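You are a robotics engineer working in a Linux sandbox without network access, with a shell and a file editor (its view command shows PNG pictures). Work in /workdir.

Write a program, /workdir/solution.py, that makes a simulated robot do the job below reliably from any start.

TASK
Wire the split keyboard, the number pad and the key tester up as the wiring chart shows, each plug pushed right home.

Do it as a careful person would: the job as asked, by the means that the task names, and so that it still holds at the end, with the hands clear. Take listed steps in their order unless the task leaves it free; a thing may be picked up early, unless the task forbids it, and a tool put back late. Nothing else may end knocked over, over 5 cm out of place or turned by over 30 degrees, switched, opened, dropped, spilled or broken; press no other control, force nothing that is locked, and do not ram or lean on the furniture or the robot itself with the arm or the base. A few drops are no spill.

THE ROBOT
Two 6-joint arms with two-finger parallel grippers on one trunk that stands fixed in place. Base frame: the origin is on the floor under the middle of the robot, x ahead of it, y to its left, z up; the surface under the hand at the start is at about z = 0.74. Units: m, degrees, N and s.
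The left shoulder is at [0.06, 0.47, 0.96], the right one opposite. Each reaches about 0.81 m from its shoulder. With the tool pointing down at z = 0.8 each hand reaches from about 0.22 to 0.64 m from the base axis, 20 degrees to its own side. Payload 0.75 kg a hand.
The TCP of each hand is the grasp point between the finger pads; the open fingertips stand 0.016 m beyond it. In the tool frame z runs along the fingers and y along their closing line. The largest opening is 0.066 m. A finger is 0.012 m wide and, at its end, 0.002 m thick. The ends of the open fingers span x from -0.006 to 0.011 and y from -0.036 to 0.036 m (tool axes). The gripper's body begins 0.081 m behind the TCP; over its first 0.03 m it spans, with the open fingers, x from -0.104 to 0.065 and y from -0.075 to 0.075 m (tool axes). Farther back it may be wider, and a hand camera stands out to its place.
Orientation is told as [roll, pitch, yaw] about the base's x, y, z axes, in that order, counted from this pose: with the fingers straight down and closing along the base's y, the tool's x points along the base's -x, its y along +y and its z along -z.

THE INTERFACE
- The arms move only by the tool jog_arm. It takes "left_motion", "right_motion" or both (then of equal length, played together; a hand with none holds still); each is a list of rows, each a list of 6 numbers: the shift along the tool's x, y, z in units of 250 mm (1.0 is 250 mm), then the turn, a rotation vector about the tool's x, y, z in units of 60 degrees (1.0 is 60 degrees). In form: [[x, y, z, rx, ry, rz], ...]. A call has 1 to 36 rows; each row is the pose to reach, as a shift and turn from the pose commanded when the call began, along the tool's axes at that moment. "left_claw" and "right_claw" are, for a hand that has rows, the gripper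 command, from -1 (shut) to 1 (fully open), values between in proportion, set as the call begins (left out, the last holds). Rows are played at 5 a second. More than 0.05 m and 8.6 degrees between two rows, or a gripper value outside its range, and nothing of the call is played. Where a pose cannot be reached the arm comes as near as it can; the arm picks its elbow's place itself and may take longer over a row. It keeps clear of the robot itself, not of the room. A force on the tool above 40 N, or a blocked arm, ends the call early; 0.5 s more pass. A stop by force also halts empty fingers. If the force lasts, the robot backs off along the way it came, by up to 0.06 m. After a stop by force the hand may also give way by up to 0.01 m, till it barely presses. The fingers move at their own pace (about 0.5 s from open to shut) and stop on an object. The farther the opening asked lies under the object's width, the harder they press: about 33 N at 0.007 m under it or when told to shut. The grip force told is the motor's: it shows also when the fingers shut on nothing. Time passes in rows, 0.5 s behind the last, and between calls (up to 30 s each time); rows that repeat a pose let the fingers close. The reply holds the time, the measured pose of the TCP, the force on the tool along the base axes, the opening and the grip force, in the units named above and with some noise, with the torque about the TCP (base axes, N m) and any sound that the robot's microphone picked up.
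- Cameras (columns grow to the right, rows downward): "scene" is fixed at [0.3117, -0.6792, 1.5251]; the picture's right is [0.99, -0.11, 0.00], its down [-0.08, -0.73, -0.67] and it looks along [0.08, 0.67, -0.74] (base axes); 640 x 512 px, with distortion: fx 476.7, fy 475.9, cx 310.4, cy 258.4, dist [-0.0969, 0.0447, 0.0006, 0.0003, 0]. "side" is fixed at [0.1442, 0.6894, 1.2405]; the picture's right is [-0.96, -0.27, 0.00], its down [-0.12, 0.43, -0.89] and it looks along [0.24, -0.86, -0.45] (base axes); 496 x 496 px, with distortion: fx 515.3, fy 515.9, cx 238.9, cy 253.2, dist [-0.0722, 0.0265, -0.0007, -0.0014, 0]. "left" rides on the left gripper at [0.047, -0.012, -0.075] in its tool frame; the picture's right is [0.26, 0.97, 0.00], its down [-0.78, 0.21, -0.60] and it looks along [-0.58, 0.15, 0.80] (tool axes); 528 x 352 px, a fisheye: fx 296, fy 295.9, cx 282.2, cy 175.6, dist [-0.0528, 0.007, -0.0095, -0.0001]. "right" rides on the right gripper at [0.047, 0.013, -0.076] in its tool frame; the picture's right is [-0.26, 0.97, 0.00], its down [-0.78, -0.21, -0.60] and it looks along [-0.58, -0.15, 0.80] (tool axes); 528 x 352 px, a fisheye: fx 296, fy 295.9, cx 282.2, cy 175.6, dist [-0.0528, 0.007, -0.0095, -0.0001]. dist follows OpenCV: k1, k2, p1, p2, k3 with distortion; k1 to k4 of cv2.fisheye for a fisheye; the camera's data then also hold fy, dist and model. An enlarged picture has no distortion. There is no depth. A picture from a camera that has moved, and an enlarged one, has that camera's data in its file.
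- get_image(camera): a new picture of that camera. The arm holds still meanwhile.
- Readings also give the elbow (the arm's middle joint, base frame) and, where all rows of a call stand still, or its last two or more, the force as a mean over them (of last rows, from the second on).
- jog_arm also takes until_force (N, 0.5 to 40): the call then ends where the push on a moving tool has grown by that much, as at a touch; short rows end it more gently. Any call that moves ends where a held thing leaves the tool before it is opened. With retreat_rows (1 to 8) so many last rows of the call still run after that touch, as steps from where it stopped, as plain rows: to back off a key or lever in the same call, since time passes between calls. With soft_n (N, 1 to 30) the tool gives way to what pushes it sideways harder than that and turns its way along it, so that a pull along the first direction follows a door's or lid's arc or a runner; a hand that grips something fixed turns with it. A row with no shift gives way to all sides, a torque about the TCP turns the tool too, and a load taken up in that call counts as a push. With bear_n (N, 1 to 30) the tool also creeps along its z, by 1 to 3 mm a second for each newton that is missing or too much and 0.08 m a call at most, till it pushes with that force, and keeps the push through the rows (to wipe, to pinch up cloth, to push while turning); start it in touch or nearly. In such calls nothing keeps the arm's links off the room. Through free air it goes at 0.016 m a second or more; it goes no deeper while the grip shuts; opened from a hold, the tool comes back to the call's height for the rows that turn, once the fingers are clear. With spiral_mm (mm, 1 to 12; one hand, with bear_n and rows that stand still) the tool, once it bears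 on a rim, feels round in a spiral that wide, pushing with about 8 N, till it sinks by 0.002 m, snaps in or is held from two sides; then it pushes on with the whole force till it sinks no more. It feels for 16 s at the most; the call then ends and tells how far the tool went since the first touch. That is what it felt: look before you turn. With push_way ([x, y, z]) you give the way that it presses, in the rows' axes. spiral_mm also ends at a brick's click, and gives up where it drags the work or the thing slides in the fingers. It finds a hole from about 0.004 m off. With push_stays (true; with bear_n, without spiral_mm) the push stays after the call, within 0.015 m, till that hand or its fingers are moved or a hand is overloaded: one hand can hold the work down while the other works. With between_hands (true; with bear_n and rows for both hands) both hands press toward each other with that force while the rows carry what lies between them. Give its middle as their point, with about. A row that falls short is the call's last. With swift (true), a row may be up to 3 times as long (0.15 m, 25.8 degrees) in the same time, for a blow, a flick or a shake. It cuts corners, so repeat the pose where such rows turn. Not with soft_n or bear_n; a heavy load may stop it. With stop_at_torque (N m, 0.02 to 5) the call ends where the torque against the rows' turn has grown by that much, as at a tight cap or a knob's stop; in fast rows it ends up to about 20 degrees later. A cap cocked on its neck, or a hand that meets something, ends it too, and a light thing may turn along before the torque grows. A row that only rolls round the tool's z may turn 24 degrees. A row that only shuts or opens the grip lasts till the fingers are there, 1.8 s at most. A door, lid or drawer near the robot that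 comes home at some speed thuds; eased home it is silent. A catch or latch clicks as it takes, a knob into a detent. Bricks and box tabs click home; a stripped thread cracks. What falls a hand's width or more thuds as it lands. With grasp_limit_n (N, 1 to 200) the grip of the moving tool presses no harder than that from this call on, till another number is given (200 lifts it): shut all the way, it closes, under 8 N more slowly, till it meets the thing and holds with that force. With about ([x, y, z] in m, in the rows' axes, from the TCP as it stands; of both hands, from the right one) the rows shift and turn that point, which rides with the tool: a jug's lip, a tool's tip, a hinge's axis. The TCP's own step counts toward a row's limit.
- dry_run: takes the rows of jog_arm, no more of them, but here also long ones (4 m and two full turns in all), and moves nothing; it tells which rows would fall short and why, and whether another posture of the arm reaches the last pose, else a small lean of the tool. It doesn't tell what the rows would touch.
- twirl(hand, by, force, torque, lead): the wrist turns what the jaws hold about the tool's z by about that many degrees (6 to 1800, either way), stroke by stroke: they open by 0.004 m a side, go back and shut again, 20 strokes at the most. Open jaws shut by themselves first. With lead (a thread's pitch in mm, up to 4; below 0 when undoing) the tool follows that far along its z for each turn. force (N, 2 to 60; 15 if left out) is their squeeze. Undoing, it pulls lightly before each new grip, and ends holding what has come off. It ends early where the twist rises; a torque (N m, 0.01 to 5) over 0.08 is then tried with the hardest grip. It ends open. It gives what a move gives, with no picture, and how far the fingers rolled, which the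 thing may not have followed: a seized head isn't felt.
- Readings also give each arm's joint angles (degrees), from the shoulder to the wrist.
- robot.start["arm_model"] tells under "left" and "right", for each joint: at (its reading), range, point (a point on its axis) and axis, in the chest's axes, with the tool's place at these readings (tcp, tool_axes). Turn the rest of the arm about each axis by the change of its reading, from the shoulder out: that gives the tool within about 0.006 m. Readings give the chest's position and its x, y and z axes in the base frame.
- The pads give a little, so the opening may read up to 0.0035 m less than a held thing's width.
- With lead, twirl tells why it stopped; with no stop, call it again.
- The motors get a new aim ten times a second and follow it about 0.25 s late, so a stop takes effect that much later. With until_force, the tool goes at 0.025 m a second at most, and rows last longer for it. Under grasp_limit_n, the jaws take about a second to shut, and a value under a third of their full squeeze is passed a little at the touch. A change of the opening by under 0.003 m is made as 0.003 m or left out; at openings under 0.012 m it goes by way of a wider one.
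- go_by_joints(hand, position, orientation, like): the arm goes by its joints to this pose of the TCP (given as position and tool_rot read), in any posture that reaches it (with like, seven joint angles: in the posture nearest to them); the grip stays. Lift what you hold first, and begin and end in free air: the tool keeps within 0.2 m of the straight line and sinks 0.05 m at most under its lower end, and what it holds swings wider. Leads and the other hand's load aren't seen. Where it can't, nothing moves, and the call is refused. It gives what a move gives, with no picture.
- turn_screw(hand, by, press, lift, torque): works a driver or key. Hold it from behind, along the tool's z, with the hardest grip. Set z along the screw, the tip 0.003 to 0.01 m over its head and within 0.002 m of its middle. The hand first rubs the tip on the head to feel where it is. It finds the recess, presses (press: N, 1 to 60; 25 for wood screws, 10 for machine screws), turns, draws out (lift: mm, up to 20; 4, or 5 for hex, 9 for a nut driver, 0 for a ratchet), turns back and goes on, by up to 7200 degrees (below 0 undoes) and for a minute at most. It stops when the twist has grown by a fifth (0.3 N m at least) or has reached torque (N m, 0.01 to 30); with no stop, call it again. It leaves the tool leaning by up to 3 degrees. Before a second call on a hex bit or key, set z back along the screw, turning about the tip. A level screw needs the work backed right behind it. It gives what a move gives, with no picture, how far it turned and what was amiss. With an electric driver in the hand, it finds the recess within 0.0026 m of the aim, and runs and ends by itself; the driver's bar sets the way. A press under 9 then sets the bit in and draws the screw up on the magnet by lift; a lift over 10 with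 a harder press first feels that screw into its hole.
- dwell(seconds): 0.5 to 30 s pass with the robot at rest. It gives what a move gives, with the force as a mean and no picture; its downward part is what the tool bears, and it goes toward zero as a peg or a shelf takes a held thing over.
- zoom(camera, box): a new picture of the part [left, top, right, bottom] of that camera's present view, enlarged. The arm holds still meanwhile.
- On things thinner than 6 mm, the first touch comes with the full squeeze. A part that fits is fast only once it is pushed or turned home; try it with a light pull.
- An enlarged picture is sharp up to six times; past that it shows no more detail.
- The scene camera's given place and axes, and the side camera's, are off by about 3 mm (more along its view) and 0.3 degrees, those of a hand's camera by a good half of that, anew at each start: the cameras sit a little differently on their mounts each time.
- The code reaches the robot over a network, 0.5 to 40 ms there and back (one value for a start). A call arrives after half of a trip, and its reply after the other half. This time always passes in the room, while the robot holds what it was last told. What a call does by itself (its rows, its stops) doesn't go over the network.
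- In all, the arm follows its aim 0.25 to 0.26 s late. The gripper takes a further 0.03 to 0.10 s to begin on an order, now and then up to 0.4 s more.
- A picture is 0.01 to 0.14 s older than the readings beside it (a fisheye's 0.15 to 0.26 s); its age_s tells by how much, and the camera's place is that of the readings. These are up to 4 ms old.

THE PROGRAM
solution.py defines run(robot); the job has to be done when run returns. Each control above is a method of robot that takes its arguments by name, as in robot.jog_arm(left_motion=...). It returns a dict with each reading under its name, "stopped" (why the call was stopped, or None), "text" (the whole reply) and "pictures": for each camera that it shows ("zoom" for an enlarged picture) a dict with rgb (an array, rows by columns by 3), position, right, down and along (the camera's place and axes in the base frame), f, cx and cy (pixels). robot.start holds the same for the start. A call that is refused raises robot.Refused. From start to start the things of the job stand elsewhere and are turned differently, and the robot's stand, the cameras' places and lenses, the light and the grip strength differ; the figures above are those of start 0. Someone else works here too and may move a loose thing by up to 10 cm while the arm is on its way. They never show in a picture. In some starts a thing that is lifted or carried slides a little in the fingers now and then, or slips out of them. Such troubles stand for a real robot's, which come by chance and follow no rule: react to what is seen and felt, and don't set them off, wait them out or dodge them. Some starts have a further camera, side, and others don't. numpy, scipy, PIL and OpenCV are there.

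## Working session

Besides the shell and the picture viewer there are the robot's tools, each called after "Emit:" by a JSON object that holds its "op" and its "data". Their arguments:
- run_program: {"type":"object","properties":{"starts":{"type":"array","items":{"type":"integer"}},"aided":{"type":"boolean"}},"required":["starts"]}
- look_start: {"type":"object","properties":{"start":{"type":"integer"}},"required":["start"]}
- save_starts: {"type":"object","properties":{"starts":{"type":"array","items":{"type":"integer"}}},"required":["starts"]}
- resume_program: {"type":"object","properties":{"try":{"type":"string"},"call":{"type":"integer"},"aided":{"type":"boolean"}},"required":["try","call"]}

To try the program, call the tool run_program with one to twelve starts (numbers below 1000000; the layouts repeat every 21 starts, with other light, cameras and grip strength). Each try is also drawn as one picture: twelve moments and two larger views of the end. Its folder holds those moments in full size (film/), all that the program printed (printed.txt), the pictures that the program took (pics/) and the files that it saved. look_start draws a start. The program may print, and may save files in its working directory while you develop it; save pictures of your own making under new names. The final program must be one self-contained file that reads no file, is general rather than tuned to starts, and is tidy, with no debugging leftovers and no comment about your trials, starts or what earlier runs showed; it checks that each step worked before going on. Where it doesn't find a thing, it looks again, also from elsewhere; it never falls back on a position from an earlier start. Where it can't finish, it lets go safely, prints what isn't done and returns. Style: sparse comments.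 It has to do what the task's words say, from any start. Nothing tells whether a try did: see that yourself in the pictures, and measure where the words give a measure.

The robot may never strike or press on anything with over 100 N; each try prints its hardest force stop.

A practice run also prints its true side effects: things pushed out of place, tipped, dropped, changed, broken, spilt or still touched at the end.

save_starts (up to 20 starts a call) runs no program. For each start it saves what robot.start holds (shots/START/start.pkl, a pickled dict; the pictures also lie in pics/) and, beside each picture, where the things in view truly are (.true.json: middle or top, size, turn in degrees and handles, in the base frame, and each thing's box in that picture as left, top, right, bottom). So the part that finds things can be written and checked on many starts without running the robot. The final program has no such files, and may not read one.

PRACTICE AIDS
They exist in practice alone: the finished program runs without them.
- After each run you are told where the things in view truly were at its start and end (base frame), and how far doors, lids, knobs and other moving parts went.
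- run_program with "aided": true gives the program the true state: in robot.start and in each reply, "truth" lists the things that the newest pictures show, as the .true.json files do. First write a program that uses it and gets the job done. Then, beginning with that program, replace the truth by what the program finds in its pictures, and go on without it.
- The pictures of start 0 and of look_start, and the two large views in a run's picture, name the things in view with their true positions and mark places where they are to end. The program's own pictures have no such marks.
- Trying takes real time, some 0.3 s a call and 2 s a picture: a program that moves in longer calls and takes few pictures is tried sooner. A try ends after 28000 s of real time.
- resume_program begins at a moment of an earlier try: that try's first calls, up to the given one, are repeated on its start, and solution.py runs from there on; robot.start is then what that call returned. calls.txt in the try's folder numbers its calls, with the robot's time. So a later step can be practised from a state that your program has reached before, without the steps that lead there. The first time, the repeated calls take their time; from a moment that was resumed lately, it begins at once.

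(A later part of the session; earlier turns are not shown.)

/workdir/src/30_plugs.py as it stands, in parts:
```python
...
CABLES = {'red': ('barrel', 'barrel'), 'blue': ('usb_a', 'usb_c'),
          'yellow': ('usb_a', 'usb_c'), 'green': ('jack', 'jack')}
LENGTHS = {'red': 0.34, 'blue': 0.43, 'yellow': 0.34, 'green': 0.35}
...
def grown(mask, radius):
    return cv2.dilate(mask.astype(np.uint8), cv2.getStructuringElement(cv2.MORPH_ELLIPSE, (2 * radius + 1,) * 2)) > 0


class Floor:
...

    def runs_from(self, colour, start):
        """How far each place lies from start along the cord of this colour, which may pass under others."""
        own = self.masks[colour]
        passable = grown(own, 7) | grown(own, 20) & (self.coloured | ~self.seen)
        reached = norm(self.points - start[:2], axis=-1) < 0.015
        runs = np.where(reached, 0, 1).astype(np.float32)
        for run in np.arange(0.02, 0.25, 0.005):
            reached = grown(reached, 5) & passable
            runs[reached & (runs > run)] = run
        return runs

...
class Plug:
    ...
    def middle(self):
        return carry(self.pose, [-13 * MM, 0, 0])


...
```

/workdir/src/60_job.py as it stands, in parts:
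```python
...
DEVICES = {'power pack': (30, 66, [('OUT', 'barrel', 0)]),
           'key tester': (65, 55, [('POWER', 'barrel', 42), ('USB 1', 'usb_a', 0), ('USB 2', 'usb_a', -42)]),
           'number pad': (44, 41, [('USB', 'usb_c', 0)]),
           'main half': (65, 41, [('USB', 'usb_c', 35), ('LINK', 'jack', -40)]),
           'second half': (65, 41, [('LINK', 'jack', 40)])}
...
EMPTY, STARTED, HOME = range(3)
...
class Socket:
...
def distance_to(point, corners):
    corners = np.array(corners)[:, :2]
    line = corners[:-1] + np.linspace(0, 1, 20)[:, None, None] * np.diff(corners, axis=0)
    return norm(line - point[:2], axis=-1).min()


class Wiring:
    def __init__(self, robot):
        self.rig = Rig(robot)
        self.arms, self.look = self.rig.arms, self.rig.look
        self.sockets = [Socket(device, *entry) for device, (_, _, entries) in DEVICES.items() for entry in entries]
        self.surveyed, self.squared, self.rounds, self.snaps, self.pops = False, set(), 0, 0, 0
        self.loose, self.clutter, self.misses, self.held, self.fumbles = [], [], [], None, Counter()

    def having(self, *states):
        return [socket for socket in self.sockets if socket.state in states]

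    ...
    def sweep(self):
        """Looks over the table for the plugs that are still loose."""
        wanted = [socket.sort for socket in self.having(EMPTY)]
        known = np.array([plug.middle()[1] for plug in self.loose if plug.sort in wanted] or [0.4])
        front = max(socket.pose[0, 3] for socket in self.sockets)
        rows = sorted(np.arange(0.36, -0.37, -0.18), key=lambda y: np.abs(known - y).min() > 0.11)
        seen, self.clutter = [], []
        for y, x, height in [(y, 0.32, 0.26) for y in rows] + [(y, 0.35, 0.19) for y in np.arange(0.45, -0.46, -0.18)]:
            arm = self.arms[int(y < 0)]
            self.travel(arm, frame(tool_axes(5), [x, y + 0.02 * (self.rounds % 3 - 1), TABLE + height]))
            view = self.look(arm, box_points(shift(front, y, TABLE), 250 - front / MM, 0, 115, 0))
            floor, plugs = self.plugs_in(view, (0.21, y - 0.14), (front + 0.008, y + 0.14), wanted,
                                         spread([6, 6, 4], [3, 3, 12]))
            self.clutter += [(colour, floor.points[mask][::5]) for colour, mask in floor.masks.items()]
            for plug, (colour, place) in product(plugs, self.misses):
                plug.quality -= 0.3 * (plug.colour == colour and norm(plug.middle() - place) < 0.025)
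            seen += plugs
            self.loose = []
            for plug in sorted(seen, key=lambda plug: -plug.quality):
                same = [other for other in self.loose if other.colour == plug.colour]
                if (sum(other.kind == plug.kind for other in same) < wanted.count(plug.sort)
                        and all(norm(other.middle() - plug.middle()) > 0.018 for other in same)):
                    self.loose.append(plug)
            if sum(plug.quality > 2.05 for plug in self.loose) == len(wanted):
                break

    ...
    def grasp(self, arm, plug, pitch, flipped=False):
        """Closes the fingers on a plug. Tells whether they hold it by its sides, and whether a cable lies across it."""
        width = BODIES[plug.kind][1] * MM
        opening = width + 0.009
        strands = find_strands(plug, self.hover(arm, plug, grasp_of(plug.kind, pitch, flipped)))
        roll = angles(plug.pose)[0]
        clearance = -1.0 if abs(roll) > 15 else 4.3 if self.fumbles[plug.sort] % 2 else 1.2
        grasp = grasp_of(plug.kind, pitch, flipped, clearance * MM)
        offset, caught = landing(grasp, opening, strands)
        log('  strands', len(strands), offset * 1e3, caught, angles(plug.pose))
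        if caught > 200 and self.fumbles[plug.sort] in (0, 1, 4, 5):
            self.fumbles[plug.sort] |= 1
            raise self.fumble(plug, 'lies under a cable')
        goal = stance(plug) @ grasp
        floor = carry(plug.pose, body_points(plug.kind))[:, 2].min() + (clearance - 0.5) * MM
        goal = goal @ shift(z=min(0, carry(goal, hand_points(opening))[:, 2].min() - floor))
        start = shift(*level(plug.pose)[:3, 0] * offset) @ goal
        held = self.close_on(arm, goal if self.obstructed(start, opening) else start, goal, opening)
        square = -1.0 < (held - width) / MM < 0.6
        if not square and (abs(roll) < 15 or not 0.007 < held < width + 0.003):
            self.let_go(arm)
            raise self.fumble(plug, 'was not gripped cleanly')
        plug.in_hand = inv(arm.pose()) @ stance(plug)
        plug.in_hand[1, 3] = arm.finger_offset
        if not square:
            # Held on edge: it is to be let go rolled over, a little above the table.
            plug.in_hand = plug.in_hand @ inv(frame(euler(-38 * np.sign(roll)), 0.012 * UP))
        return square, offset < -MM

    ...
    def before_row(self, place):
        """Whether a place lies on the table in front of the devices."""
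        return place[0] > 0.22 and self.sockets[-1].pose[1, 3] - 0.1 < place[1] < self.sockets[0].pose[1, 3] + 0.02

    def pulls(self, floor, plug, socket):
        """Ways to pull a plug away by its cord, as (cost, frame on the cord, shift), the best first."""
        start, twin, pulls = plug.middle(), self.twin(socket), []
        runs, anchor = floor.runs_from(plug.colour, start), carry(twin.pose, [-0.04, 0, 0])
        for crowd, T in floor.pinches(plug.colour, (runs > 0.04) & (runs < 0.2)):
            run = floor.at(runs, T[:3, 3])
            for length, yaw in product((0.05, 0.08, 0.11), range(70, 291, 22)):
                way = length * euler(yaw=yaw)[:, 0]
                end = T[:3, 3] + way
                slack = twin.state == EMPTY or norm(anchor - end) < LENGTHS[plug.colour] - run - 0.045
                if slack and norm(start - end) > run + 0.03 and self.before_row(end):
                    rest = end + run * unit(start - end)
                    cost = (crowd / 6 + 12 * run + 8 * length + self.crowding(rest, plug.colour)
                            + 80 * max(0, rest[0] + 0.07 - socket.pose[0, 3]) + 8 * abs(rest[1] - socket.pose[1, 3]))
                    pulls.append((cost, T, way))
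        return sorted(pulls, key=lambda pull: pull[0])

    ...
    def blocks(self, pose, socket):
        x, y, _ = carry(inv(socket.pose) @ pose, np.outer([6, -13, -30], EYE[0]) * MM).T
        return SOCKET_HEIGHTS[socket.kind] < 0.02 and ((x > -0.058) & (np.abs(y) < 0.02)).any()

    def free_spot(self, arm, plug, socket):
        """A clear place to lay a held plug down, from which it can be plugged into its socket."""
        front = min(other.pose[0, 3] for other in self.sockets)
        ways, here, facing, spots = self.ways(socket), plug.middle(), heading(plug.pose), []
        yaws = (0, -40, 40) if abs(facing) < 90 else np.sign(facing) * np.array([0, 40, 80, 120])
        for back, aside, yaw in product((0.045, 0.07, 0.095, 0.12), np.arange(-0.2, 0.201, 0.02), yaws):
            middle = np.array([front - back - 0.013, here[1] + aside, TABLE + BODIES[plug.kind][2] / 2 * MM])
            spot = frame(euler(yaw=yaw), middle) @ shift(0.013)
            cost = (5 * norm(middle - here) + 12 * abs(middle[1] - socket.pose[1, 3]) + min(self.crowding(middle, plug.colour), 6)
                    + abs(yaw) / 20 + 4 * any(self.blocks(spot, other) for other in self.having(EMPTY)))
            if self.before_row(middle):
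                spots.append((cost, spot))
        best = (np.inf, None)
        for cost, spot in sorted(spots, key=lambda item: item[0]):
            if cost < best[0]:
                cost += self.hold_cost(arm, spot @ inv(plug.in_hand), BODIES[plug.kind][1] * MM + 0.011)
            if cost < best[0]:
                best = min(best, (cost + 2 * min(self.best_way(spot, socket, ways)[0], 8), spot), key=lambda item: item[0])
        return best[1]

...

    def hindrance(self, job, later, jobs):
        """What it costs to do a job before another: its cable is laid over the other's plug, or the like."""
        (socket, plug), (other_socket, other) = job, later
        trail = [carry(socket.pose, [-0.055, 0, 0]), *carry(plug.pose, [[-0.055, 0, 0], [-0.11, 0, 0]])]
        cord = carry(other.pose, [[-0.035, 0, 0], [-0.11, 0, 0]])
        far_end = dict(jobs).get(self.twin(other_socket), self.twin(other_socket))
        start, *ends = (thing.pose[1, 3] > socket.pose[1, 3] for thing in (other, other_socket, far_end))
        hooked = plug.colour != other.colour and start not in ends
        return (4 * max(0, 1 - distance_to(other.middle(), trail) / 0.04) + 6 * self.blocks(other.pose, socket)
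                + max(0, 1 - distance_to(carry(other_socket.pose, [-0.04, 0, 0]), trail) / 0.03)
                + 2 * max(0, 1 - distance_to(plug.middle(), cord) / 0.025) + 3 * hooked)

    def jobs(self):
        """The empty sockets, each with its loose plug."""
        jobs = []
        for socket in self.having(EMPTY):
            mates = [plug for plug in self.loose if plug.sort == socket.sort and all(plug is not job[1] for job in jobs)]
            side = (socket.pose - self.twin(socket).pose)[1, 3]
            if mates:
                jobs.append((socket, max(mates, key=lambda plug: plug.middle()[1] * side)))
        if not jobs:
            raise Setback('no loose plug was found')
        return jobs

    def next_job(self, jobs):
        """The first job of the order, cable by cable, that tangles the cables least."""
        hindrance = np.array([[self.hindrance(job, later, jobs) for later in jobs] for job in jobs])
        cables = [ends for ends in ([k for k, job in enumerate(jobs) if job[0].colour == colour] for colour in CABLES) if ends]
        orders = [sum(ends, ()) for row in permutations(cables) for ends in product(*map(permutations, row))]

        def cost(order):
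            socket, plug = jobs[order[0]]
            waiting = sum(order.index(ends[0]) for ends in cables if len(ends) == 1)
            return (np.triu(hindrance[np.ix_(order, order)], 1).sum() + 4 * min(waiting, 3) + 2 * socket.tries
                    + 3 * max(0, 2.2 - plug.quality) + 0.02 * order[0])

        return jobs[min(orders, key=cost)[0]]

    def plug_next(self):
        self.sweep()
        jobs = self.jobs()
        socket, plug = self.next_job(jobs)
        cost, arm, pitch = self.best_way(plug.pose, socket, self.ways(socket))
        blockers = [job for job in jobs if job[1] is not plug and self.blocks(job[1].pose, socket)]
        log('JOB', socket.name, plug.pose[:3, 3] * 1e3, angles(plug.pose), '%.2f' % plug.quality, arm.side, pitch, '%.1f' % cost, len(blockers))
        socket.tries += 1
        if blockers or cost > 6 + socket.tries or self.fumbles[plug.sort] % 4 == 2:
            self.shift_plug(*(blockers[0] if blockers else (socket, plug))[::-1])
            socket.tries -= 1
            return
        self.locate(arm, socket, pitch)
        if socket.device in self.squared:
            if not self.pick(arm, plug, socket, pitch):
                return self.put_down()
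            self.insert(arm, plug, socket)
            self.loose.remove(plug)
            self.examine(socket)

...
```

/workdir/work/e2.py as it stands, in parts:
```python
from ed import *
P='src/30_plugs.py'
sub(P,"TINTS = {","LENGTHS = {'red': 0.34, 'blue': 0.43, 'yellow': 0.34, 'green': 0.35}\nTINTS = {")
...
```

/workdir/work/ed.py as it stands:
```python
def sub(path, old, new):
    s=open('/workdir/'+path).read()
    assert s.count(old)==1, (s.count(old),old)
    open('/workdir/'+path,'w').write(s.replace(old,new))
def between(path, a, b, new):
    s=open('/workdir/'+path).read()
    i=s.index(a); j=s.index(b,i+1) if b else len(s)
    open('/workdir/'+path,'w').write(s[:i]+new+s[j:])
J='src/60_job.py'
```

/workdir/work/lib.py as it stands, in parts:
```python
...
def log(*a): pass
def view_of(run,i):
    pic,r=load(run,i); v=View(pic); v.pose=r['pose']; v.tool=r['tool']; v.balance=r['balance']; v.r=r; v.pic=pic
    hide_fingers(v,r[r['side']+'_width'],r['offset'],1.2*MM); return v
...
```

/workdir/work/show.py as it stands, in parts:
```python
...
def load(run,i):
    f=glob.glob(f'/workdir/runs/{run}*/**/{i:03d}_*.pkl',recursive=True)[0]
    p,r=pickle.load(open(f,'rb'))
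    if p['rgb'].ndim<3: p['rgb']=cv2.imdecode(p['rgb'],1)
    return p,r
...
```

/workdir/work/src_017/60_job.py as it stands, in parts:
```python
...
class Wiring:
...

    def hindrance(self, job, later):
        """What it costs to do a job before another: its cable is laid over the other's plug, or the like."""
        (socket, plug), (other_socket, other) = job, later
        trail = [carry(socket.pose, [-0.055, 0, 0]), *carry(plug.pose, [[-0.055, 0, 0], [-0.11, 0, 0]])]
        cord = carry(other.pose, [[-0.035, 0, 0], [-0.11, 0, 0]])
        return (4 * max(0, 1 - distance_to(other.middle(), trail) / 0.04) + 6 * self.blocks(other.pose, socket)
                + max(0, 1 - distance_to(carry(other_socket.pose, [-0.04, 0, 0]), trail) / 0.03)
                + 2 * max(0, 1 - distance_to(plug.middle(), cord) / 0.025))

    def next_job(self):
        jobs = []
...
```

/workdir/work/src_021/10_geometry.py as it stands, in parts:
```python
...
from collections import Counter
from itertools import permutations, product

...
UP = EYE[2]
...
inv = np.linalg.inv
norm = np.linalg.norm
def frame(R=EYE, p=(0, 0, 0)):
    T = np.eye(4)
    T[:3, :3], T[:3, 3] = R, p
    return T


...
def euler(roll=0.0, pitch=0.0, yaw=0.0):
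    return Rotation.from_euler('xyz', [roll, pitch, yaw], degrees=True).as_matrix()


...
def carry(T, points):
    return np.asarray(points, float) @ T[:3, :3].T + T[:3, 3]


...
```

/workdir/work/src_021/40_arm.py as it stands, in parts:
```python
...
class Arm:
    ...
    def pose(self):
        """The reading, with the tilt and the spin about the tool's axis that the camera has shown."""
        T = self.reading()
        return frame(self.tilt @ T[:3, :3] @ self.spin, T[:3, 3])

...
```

View /workdir/work/v.jpg

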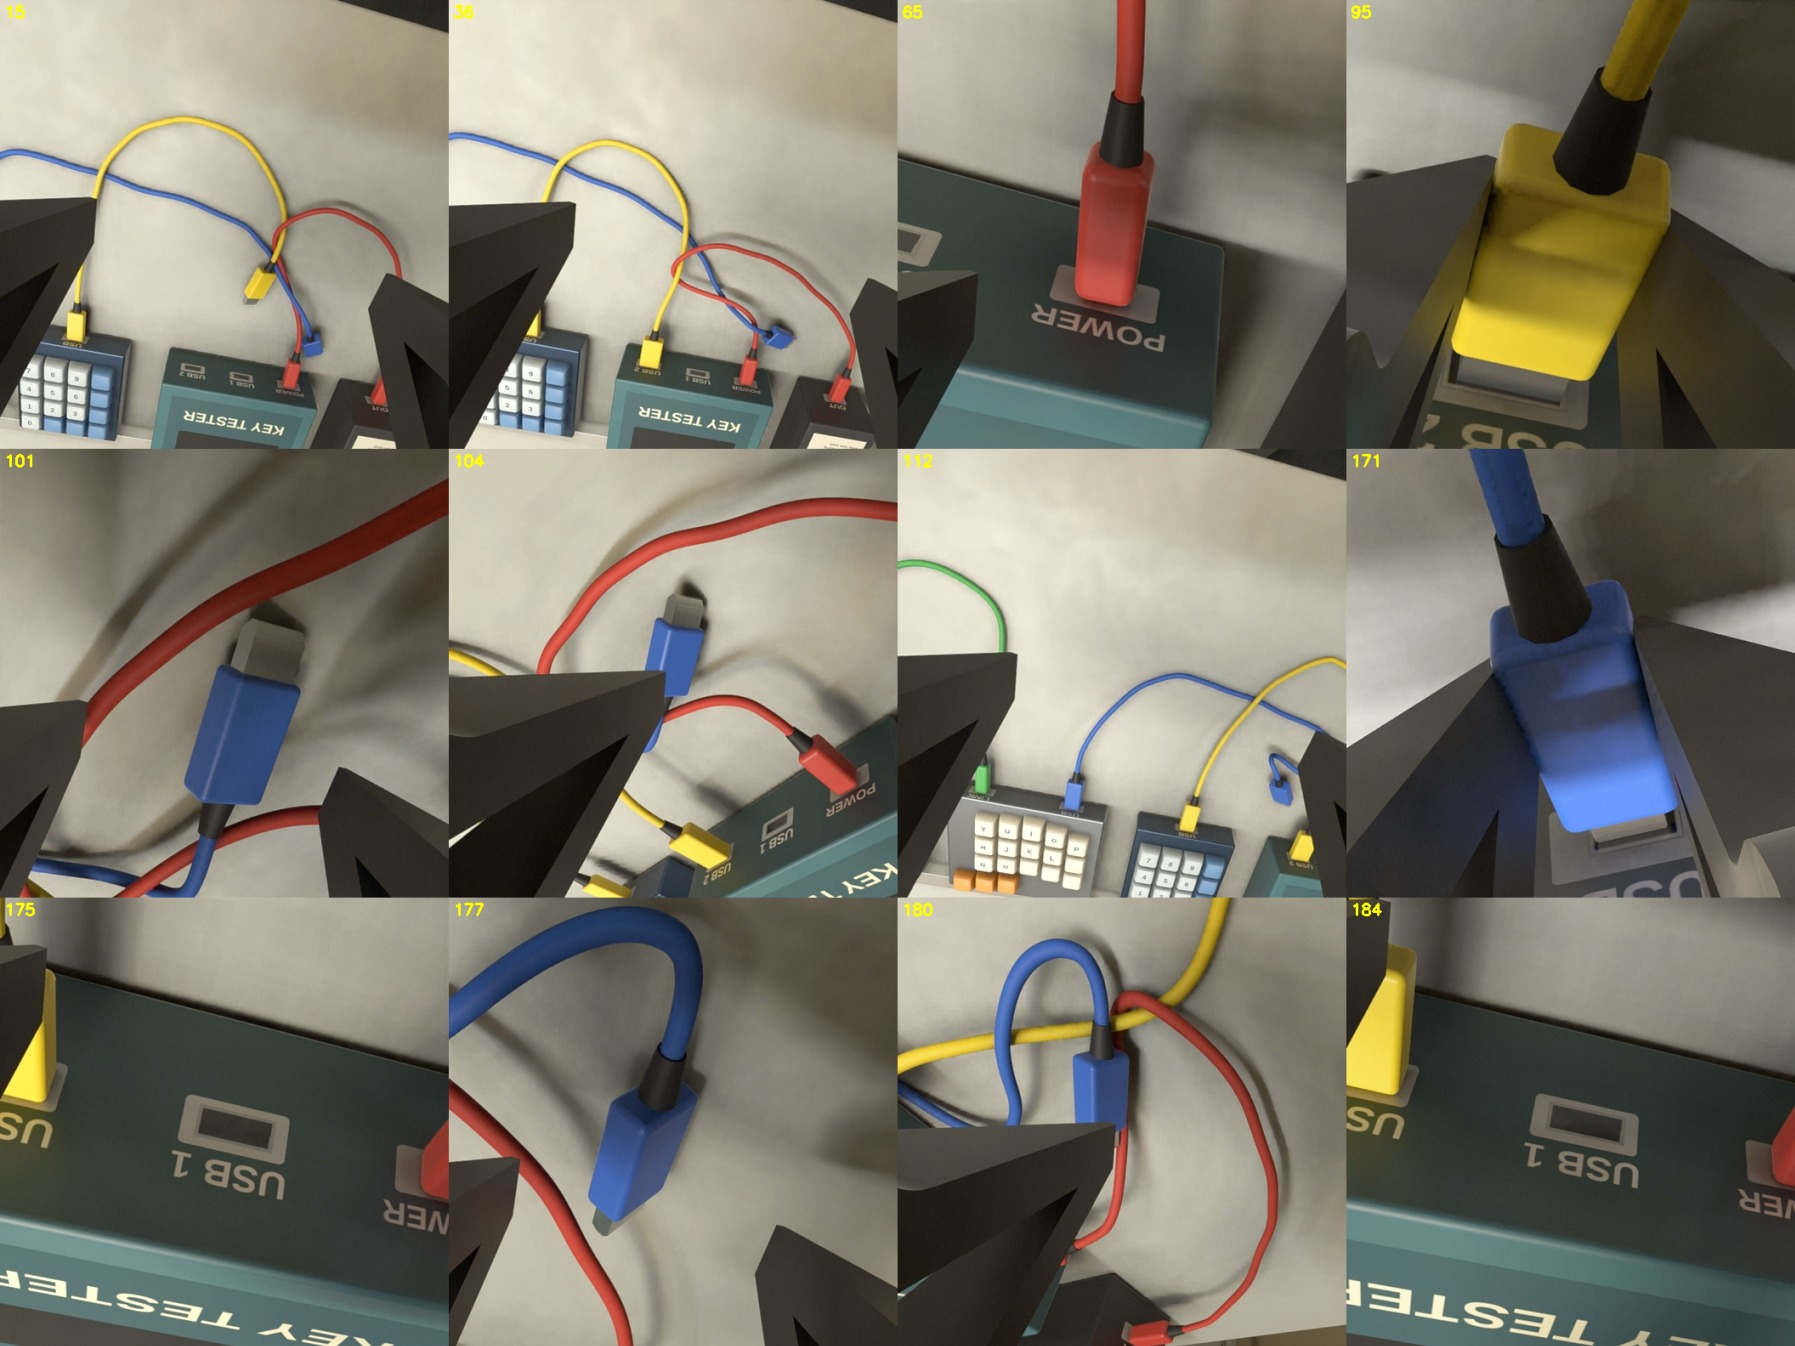

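```bash
cd /workdir/work && cat > e4.py <<'E'
from ed import *
P='src/30_plugs.py'
sub('src/10_geometry.py',"from itertools import permutations, product","from functools import lru_cache\nfrom itertools import permutations, product")
sub(P,"""    def runs_from(self""","""    def crossings(self):
        \"\"\"For each (upper, lower) pair of colours, how much of the upper shows in gaps of the lower.\"\"\"
        gaps = {colour: ~grown(~grown(mask, 7), 7) & ~mask for colour, mask in self.masks.items()}
        return {(upper, lower): (self.masks[upper] & gaps[lower]).sum() for upper, lower in permutations(CABLES, 2)}

    def runs_from(self""")
sub(J,"seen, self.clutter = [], []","seen, self.clutter, self.crossings = [], [], Counter()")
sub(J,"""            for plug, (colour, place) in product(plugs, self.misses):""","""            self.crossings |= Counter(floor.crossings())
            for plug, (colour, place) in product(plugs, self.misses):""")
sub(J,"self.loose, self.clutter, self.misses, self.held, self.fumbles = [], [], [], None, Counter()",
"self.loose, self.clutter, self.misses, self.held = [], [], [], None\n        self.crossings, self.fumbles, self.on_edge = Counter(), Counter(), Counter()")
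sub(J,"""            # Held on edge: it is to be let go rolled over, a little above the table.
            plug.in_hand = plug.in_hand @ inv(frame(euler(-38 * np.sign(roll)), 0.012 * UP))""","""            # Held on edge: it is to be let go a little above the table, rolled back or, the next time, rolled on.
            self.on_edge[plug.sort] += 1
            plug.in_hand = plug.in_hand @ inv(frame(euler(38 * np.sign(roll) * (-1)**self.on_edge[plug.sort]), 0.012 * UP))""")
between(J,"    def hindrance(self, job, later, jobs):","    def jobs(self):",'''    def hindrance(self, job, later):
        """What it costs to do a job before another: its cable is laid over the other's plug, or the like."""
        (socket, plug), (other_socket, other) = job, later
        trail = [carry(socket.pose, [-0.055, 0, 0]), *carry(plug.pose, [[-0.055, 0, 0], [-0.11, 0, 0]])]
        cord = carry(other.pose, [[-0.035, 0, 0], [-0.11, 0, 0]])
        return (4 * max(0, 1 - distance_to(other.middle(), trail) / 0.04) + 6 * self.blocks(other.pose, socket)
                + max(0, 1 - distance_to(carry(other_socket.pose, [-0.04, 0, 0]), trail) / 0.03)
                + 2 * max(0, 1 - distance_to(plug.middle(), cord) / 0.025))

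''')
between(J,"    def next_job(self, jobs):","    def plug_next(self):",'''    def next_job(self, jobs):
        """The first job of the order that tangles the cables least.

        A plug that is carried over a cable which lies on top of its own hooks it, and drags its end along if that is loose.
        """
        plugs = dict(jobs)
        hindrance = {(job[0], later[0]): self.hindrance(job, later) for job, later in permutations(jobs, 2)}

        def steps(loose, layers):
            ys = {end: plugs[end].middle()[1] if end in loose else end.pose[1, 3] for end in self.sockets}
            for socket in loose:
                passed = [end for end in self.sockets if end.colour != socket.colour
                          and (ys[end] - ys[socket]) * (ys[end] - socket.pose[1, 3]) < 0]
                rest = tuple(other for other in loose if other is not socket)
                cost = (sum(hindrance[socket, other] for other in rest) + 0.3 * (self.twin(socket) in rest) * len(loose)**0.5
                        + sum(2.5 + 4 * (end in loose) for end in passed if (end.colour, socket.colour) in layers))
                yield cost + least(rest, layers | {(socket.colour, end.colour) for end in passed}), socket

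        @lru_cache(None)
        def least(loose, layers):
            return min((cost for cost, _ in steps(loose, layers)), default=0)

        layers = frozenset(pair for pair, count in self.crossings.items() if count > 5)
        costs = {socket: cost + 2 * socket.tries + 3 * max(0, 2.2 - plugs[socket].quality)
                 for cost, socket in steps(tuple(plugs), layers)}
        log('  order', sorted(layers), *['%s %.1f' % (socket.name, cost) for socket, cost in costs.items()])
        return min(jobs, key=lambda job: costs[job[0]])

''')
sub(J,"""            if self.before_row(middle):
""","""            if self.before_row(middle) and self.has_slack(socket, carry(spot, [-0.04, 0, 0]), 0.027):
""")
sub(J,"""    def pulls(self""",'''    def has_slack(self, socket, place, run):
        """Whether the cord, at this run from the socket's plug, can be at a place without pulling at its other end."""
        twin = self.twin(socket)
        return twin.state == EMPTY or norm(carry(twin.pose, [-0.04, 0, 0]) - place) < LENGTHS[socket.colour] - run - 0.05

    def pulls(self''')
sub(J,"""        start, twin, pulls = plug.middle(), self.twin(socket), []
        runs, anchor = floor.runs_from(plug.colour, start), carry(twin.pose, [-0.04, 0, 0])
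""","""        start, pulls = plug.middle(), []
        runs = floor.runs_from(plug.colour, start)
""")
sub(J,"""                slack = twin.state == EMPTY or norm(anchor - end) < LENGTHS[plug.colour] - run - 0.045
                if slack and norm(start - end) > run + 0.03 and self.before_row(end):""","""                if norm(start - end) > run + 0.03 and self.before_row(end) and self.has_slack(socket, end, run):""")
E
python3 e4.py; cat > t_plan.py <<'E'
from lib import *
import lib,pickle,re,time,os
class A: 
    def __init__(s,sign): s.sign=sign
def harness(run):
    d=f'/workdir/runs/{run}'
    st=sorted(glob.glob(d+'/state_*.st'))
    w=Wiring.__new__(Wiring)
    w.sockets=[Socket(device, *entry) for device, (_, _, entries) in DEVICES.items() for entry in entries]
    for f in st[1:]:
        S=pickle.load(open(f,'rb'))
        if S['s'][0]['pose'] is not None: break
    for s,v in zip(w.sockets,S['s']): s.pose=v['pose']
    w.loose,w.misses,w.rounds,w.arms=[],[],0,[A(1),A(-1)]
    pics=[]
    for l in open(d+'/log.txt'):
        if l.startswith('JOB'): break
        if l.startswith('  sockets'): pics=[]
        if l.startswith('pic'): pics.append(int(l.split()[1]))
    it=iter(pics); w.travel=lambda *a: None; w.look=lambda *a: view_of(run,next(it))
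    try: w.sweep()
    except StopIteration: pass
    return w
if __name__=='__main__':
  seen=set()
  for d in sorted(glob.glob('/workdir/runs/01[89]_*')+glob.glob('/workdir/runs/02[01]_*'),key=lambda d:(int(d.split('start')[1])%21,d)):
    run=d.split('/')[-1]; lay=int(run.split('start')[1])%21
    if not glob.glob(d+'/state_*.st'): continue
    cache=f'/workdir/work/cache_{run}.pk'
    if os.path.exists(cache):
        w=Wiring.__new__(Wiring); w.sockets=[Socket(device, *entry) for device, (_, _, entries) in DEVICES.items() for entry in entries]
        poses,loose,w.crossings=pickle.load(open(cache,'rb')); w.loose=[Plug(*p) for p in loose]
        for s,p in zip(w.sockets,poses): s.pose=p
    else:
        w=harness(run); pickle.dump(([s.pose for s in w.sockets],[(p.colour,p.kind,p.pose,p.quality) for p in w.loose],w.crossings),open(cache,'wb'))
    short=lambda s:s.colour[0]+{'barrel':s.name[-3],'usb_a':'A','usb_c':'C','jack':s.name[0]}[s.kind]
    print(run,'L%d'%lay,{a[0]+b[0]:int(c) for (a,b),c in w.crossings.items() if c>1},' '.join('%s%d,%d>%d'%(short(s),p.middle()[0]*1e3,p.middle()[1]*1e3,s.pose[1,3]*1e3) for s,p in w.jobs()[:6]))
    out=[];t=time.time()
    costs=[]
    lib.log=lambda *a: costs.append(min(float(x.split()[-1]) for x in a[2:])) if a[0]=='  order' else 0
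    while w.having(EMPTY):
        try: jobs=w.jobs()
        except Setback: break
        s,p=w.next_job(jobs)
        ys={e:(dict(jobs)[e].middle()[1] if e in dict(jobs) else e.pose[1,3]) for e in w.sockets}
        hook=''
        for e in w.sockets:
            if e.colour!=s.colour and (ys[e]-ys[s])*(ys[e]-s.pose[1,3])<0:
                if w.crossings[e.colour,s.colour]>5: hook+='!'+short(e)+('L' if e.state==EMPTY else '')
                w.crossings[s.colour,e.colour]=50
        h=[(short(l[0]),w.hindrance((s,p),l)) for l in jobs if l[0] is not s]
        out.append(short(s)+hook+''.join('(%s %.1f)'%x for x in h if x[1]>1.2)); s.state=HOME; w.loose.remove(p)
    print('     ',' '.join(out),'cost %.1f'%costs[0],'%.1fs'%(time.time()-t))
E
python3 t_plan.py
```

```text
021_start21 L0 {'yr': 12} rO411,157>243 rW412,58>163 bA371,-21>121 yA424,198>79 yC398,100>-21 bC394,-221>-128
      yC(rW 2.2) rW(rO 1.6) bA yA(rO 3.5) rO bC gm gs cost 10.3 0.1s
018_start1 L1 {'ry': 8} rO390,375>335 rW432,283>255 bA442,149>215 yA427,328>172 yC427,229>73 bC345,-5>-17
      yC(bA 1.5) bA bC rW yA!rW rO gm gs cost 6.9 0.1s
021_start22 L1 {'ry': 5} rO382,392>344 rW415,304>264 bA437,172>222 yA424,349>180 yC416,251>79 bC341,5>-16
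      bA bC yC rW yA rO gm gs cost 2.8 0.1s
020_start2 L2 {} rO367,229>288 rW390,130>209 bA369,14>167 yA383,173>126 yC394,73>34 bC310,-179>-76
      yA(rW 2.5) yC rO rW gm gs bA bC cost 5.1 0.1s
021_start23 L2 {'yr': 3} rO369,228>286 rW391,129>208 bA370,12>166 yA384,171>125 yC395,71>33 bC313,-177>-74
      yA(rW 2.4) yC rO rW gm gs bA bC cost 5.0 0.1s
021_start24 L3 {'yr': 12} rO469,164>247 rW455,63>165 bA443,-19>124 yA413,117>82 yC435,18>-18 bC472,-208>-116
      yA(rW 1.5) yC(bA 2.6) rO rW!yA bA bC gm gs cost 9.7 0.0s
018_start4 L4 {'by': 6, 'ry': 2} rO387,232>309 rW471,162>218 bA432,56>176 yA467,185>131 yC450,92>46 bC381,-142>-67
      rO yA(rW 2.7) rW bA(yC 1.4) yC bC gm gs cost 6.8 0.1s
021_start25 L4 {'ry': 2, 'by': 2} rO387,217>304 rW468,143>214 bA431,38>172 yA464,166>130 yC451,72>43 bC382,-139>-66
      rO rW(yA 3.7) yA bA yC bC gm gs cost 7.2 0.1s
021_start26 L5 {'gb': 7} rO442,279>259 rW430,186>180 bA460,-44>137 yA454,121>96 yC441,29>3 bC480,-241>-109
      yA yC bA gm bC!gm gs rO rW cost 5.2 0.1s
021_start27 L6 {} rO452,316>301 rW435,219>207 bA475,-4>165 yA446,175>123 yC453,63>36 bC374,-134>-58
      rO rW yA yC bA bC gm gs cost 2.6 0.1s
021_start28 L7 {'br': 4, 'by': 4} rO376,221>299 rW411,125>224 bA342,122>181 yA416,173>140 yC370,70>45 bC403,-54>-52
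      yA(rW 1.3) yC rO rW(bA 2.2) bA bC gm gs cost 6.1 0.0s
021_start29 L8 {} rO408,401>366 rW406,300>280 bA302,77>239 yA360,224>197 yC390,127>88 bC383,-90>-8
      rO rW bA bC yA yC gm gs cost 2.6 0.1s
021_start30 L9 {} rO426,350>353 rW438,249>266 bA398,67>224 yA420,205>181 yC423,102>79 bC336,-91>-11
      rO rW yA bA yC bC gm gs cost 2.7 0.0s
019_start10 L10 {'ry': 11, 'yr': 2} rO367,192>251 rW371,93>163 bA384,-52>121 yA438,94>80 yC434,-7>-9 bC375,-232>-104
      rO rW(yA 1.9) yA yC bA bC gm gs cost 4.5 0.1s
020_start10 L10 {'ry': 15} rO364,208>248 rW362,111>168 bA388,-34>125 yA427,113>84 yC433,16>-13 bC373,-242>-105
      rO rW(yA 1.8) yA yC bA bC gm gs cost 4.4 0.1s
019_start11 L11 {'yb': 6} rO406,314>308 rW391,218>235 bA352,132>193 yA408,179>151 yC373,80>61 bC376,-62>-70
      rO rW yA yC bA!yA bC gm gs cost 5.1 0.1s
019_start12 L12 {'ry': 8} rO426,220>306 rW408,120>226 bA316,31>184 yA443,179>142 yC437,82>53 bC390,-154>-53
      rO yA rW yC bA bC gm gs cost 2.7 0.1s
019_start13 L13 {'yr': 13, 'bg': 11, 'gb': 5} rO405,283>338 rW396,182>259 bA409,59>217 yA468,196>174 yC438,100>86 bC465,-105>-8
      yA yC rO rW bA bC gm gs cost 3.4 0.1sTraceback (most recent call last):
  File "/workdir/work/t_plan.py", line 37, in <module>
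    print(run,'L%d'%lay,{a[0]+b[0]:int(c) for (a,b),c in w.crossings.items() if c>1},' '.join('%s%d,%d>%d'%(short(s),p.middle()[0]*1e3,p.middle()[1]*1e3,s.pose[1,3]*1e3) for s,p in w.jobs()[:6]))
                                                                                                                                                                                     ~~~~~~^^
  File "/workdir/src/60_job.py", line 757, in jobs
    raise Setback('no loose plug was found')
lib.Setback: no loose plug was found
```

```bash
cd /workdir/work && cat > e5.py <<'E'
from ed import *
P='src/30_plugs.py'
sub(P,"""        gaps = {colour: ~grown(~grown(mask, 7), 7) & ~mask for colour, mask in self.masks.items()}
        return {(upper, lower): (self.masks[upper] & gaps[lower]).sum() for upper, lower in permutations(CABLES, 2)}
""","""        x, y = np.mgrid[-10:11, -10:11]
        rods = [np.uint8(np.abs(x * np.sin(a) - y * np.cos(a)) <= 0.5) for a in np.radians(range(0, 180, 10))]
        bridged = {colour: np.any([cv2.morphologyEx(np.uint8(mask), cv2.MORPH_CLOSE, rod) for rod in rods], 0) & ~mask
                   for colour, mask in self.masks.items()}
        return {(upper, lower): (self.masks[upper] & bridged[lower]).sum() for upper, lower in permutations(CABLES, 2)}
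""")
sub('work/t_plan.py',"    short=lambda","    if not w.loose: continue\n    short=lambda")
E
python3 e5.py; rm cache_*; python3 t_plan.py | awk 'NR%2==1{printf "%s %s ", $1,$2; match($0,/\{.*\}/); printf "%s", substr($0,RSTART,RLENGTH)} NR%2==0{print}'
```

```text
021_start21 L0 {'ry': 45, 'yr': 51}      rO!yAL(yA 2.6) yC!rWL(rW 2.2) rW bA yA!rW bC gm gs cost 23.1 0.1s
018_start1 L1 {'ry': 56, 'yr': 13}      yC(bA 1.5) bA bC rW yA!rW rO gm gs cost 6.9 0.1s
021_start22 L1 {'ry': 52, 'yr': 10}      bA bC yC rW yA!rW rO gm gs cost 5.3 0.1s
020_start2 L2 {}      yA(rW 2.5) yC rO rW gm gs bA bC cost 5.1 0.1s
021_start23 L2 {'ry': 2, 'yr': 6}      yA(rW 2.4) yC rO rW gm gs bA bC cost 5.0 0.1s
021_start24 L3 {'ry': 2, 'yr': 31}      yA(rW 1.5) yC(bA 2.6) rO rW!yA bA bC gm gs cost 9.7 0.1s
018_start4 L4 {'ry': 57, 'by': 42, 'yr': 10, 'yb': 53}      rO yA!rWL(rW 2.7) rW bA!yA!yCL(yC 1.4) yC bC gm gs cost 22.3 0.0s
021_start25 L4 {'ry': 57, 'by': 47, 'yr': 6, 'yb': 47}      rO rW!yAL(yA 3.7) yA yC(bA 2.0) bA!yA!yC bC gm gs cost 19.7 0.0s
021_start26 L5 {'gb': 9}      yA yC bA gm bC!gm gs rO rW cost 5.2 0.0s
021_start27 L6 {}      rO rW yA yC bA bC gm gs cost 2.6 0.0s
021_start28 L7 {'ry': 9, 'br': 29, 'yr': 60, 'by': 20}      yC yA(rW 1.3) rO rW!yA(bA 2.2) bA bC gm gs cost 8.6 0.0s
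021_start29 L8 {}      rO rW bA bC yA yC gm gs cost 2.6 0.0s
021_start30 L9 {}      rO rW yA bA yC bC gm gs cost 2.7 0.0s
019_start10 L10 {'ry': 33, 'yr': 4}      rO rW(yA 1.9) yA yC bA bC gm gs cost 4.5 0.0s
020_start10 L10 {'ry': 39, 'yr': 5}      rO rW(yA 1.8) yA yC bA bC gm gs cost 4.4 0.0s
019_start11 L11 {'yb': 27}      rO rW yA yC bA!yA bC gm gs cost 5.1 0.0s
019_start12 L12 {'ry': 17, 'yr': 6}      rO yA rW!yA yC bA bC gm gs cost 5.2 0.0s
019_start13 L13 {'yr': 18, 'bg': 17, 'gb': 11}      yA yC rO rW bA bC gm gs cost 3.4 0.0s
020_start14 L14 {'by': 21, 'yb': 14}      yA(bA 2.7) yC rO rW bA!yA bC gs gm cost 7.8 0.1s
019_start16 L16 {'yr': 27, 'bg': 15}      yA yC(bA 1.8) rO rW!yA bA bC gm gs cost 6.9 0.1s
020_start17 L17 {'ry': 26, 'yr': 12}      rO yA rW!yA yC bA bC gm gs cost 5.2 0.1s
020_start18 L18 {'ry': 24, 'yr': 2}      rO yA rW yC bA bC gm gs cost 2.7 0.1s
020_start19 L19 {'ry': 38, 'yr': 100}      yC rW bA yA!rW rO bC gm gs cost 6.2 0.1s
```

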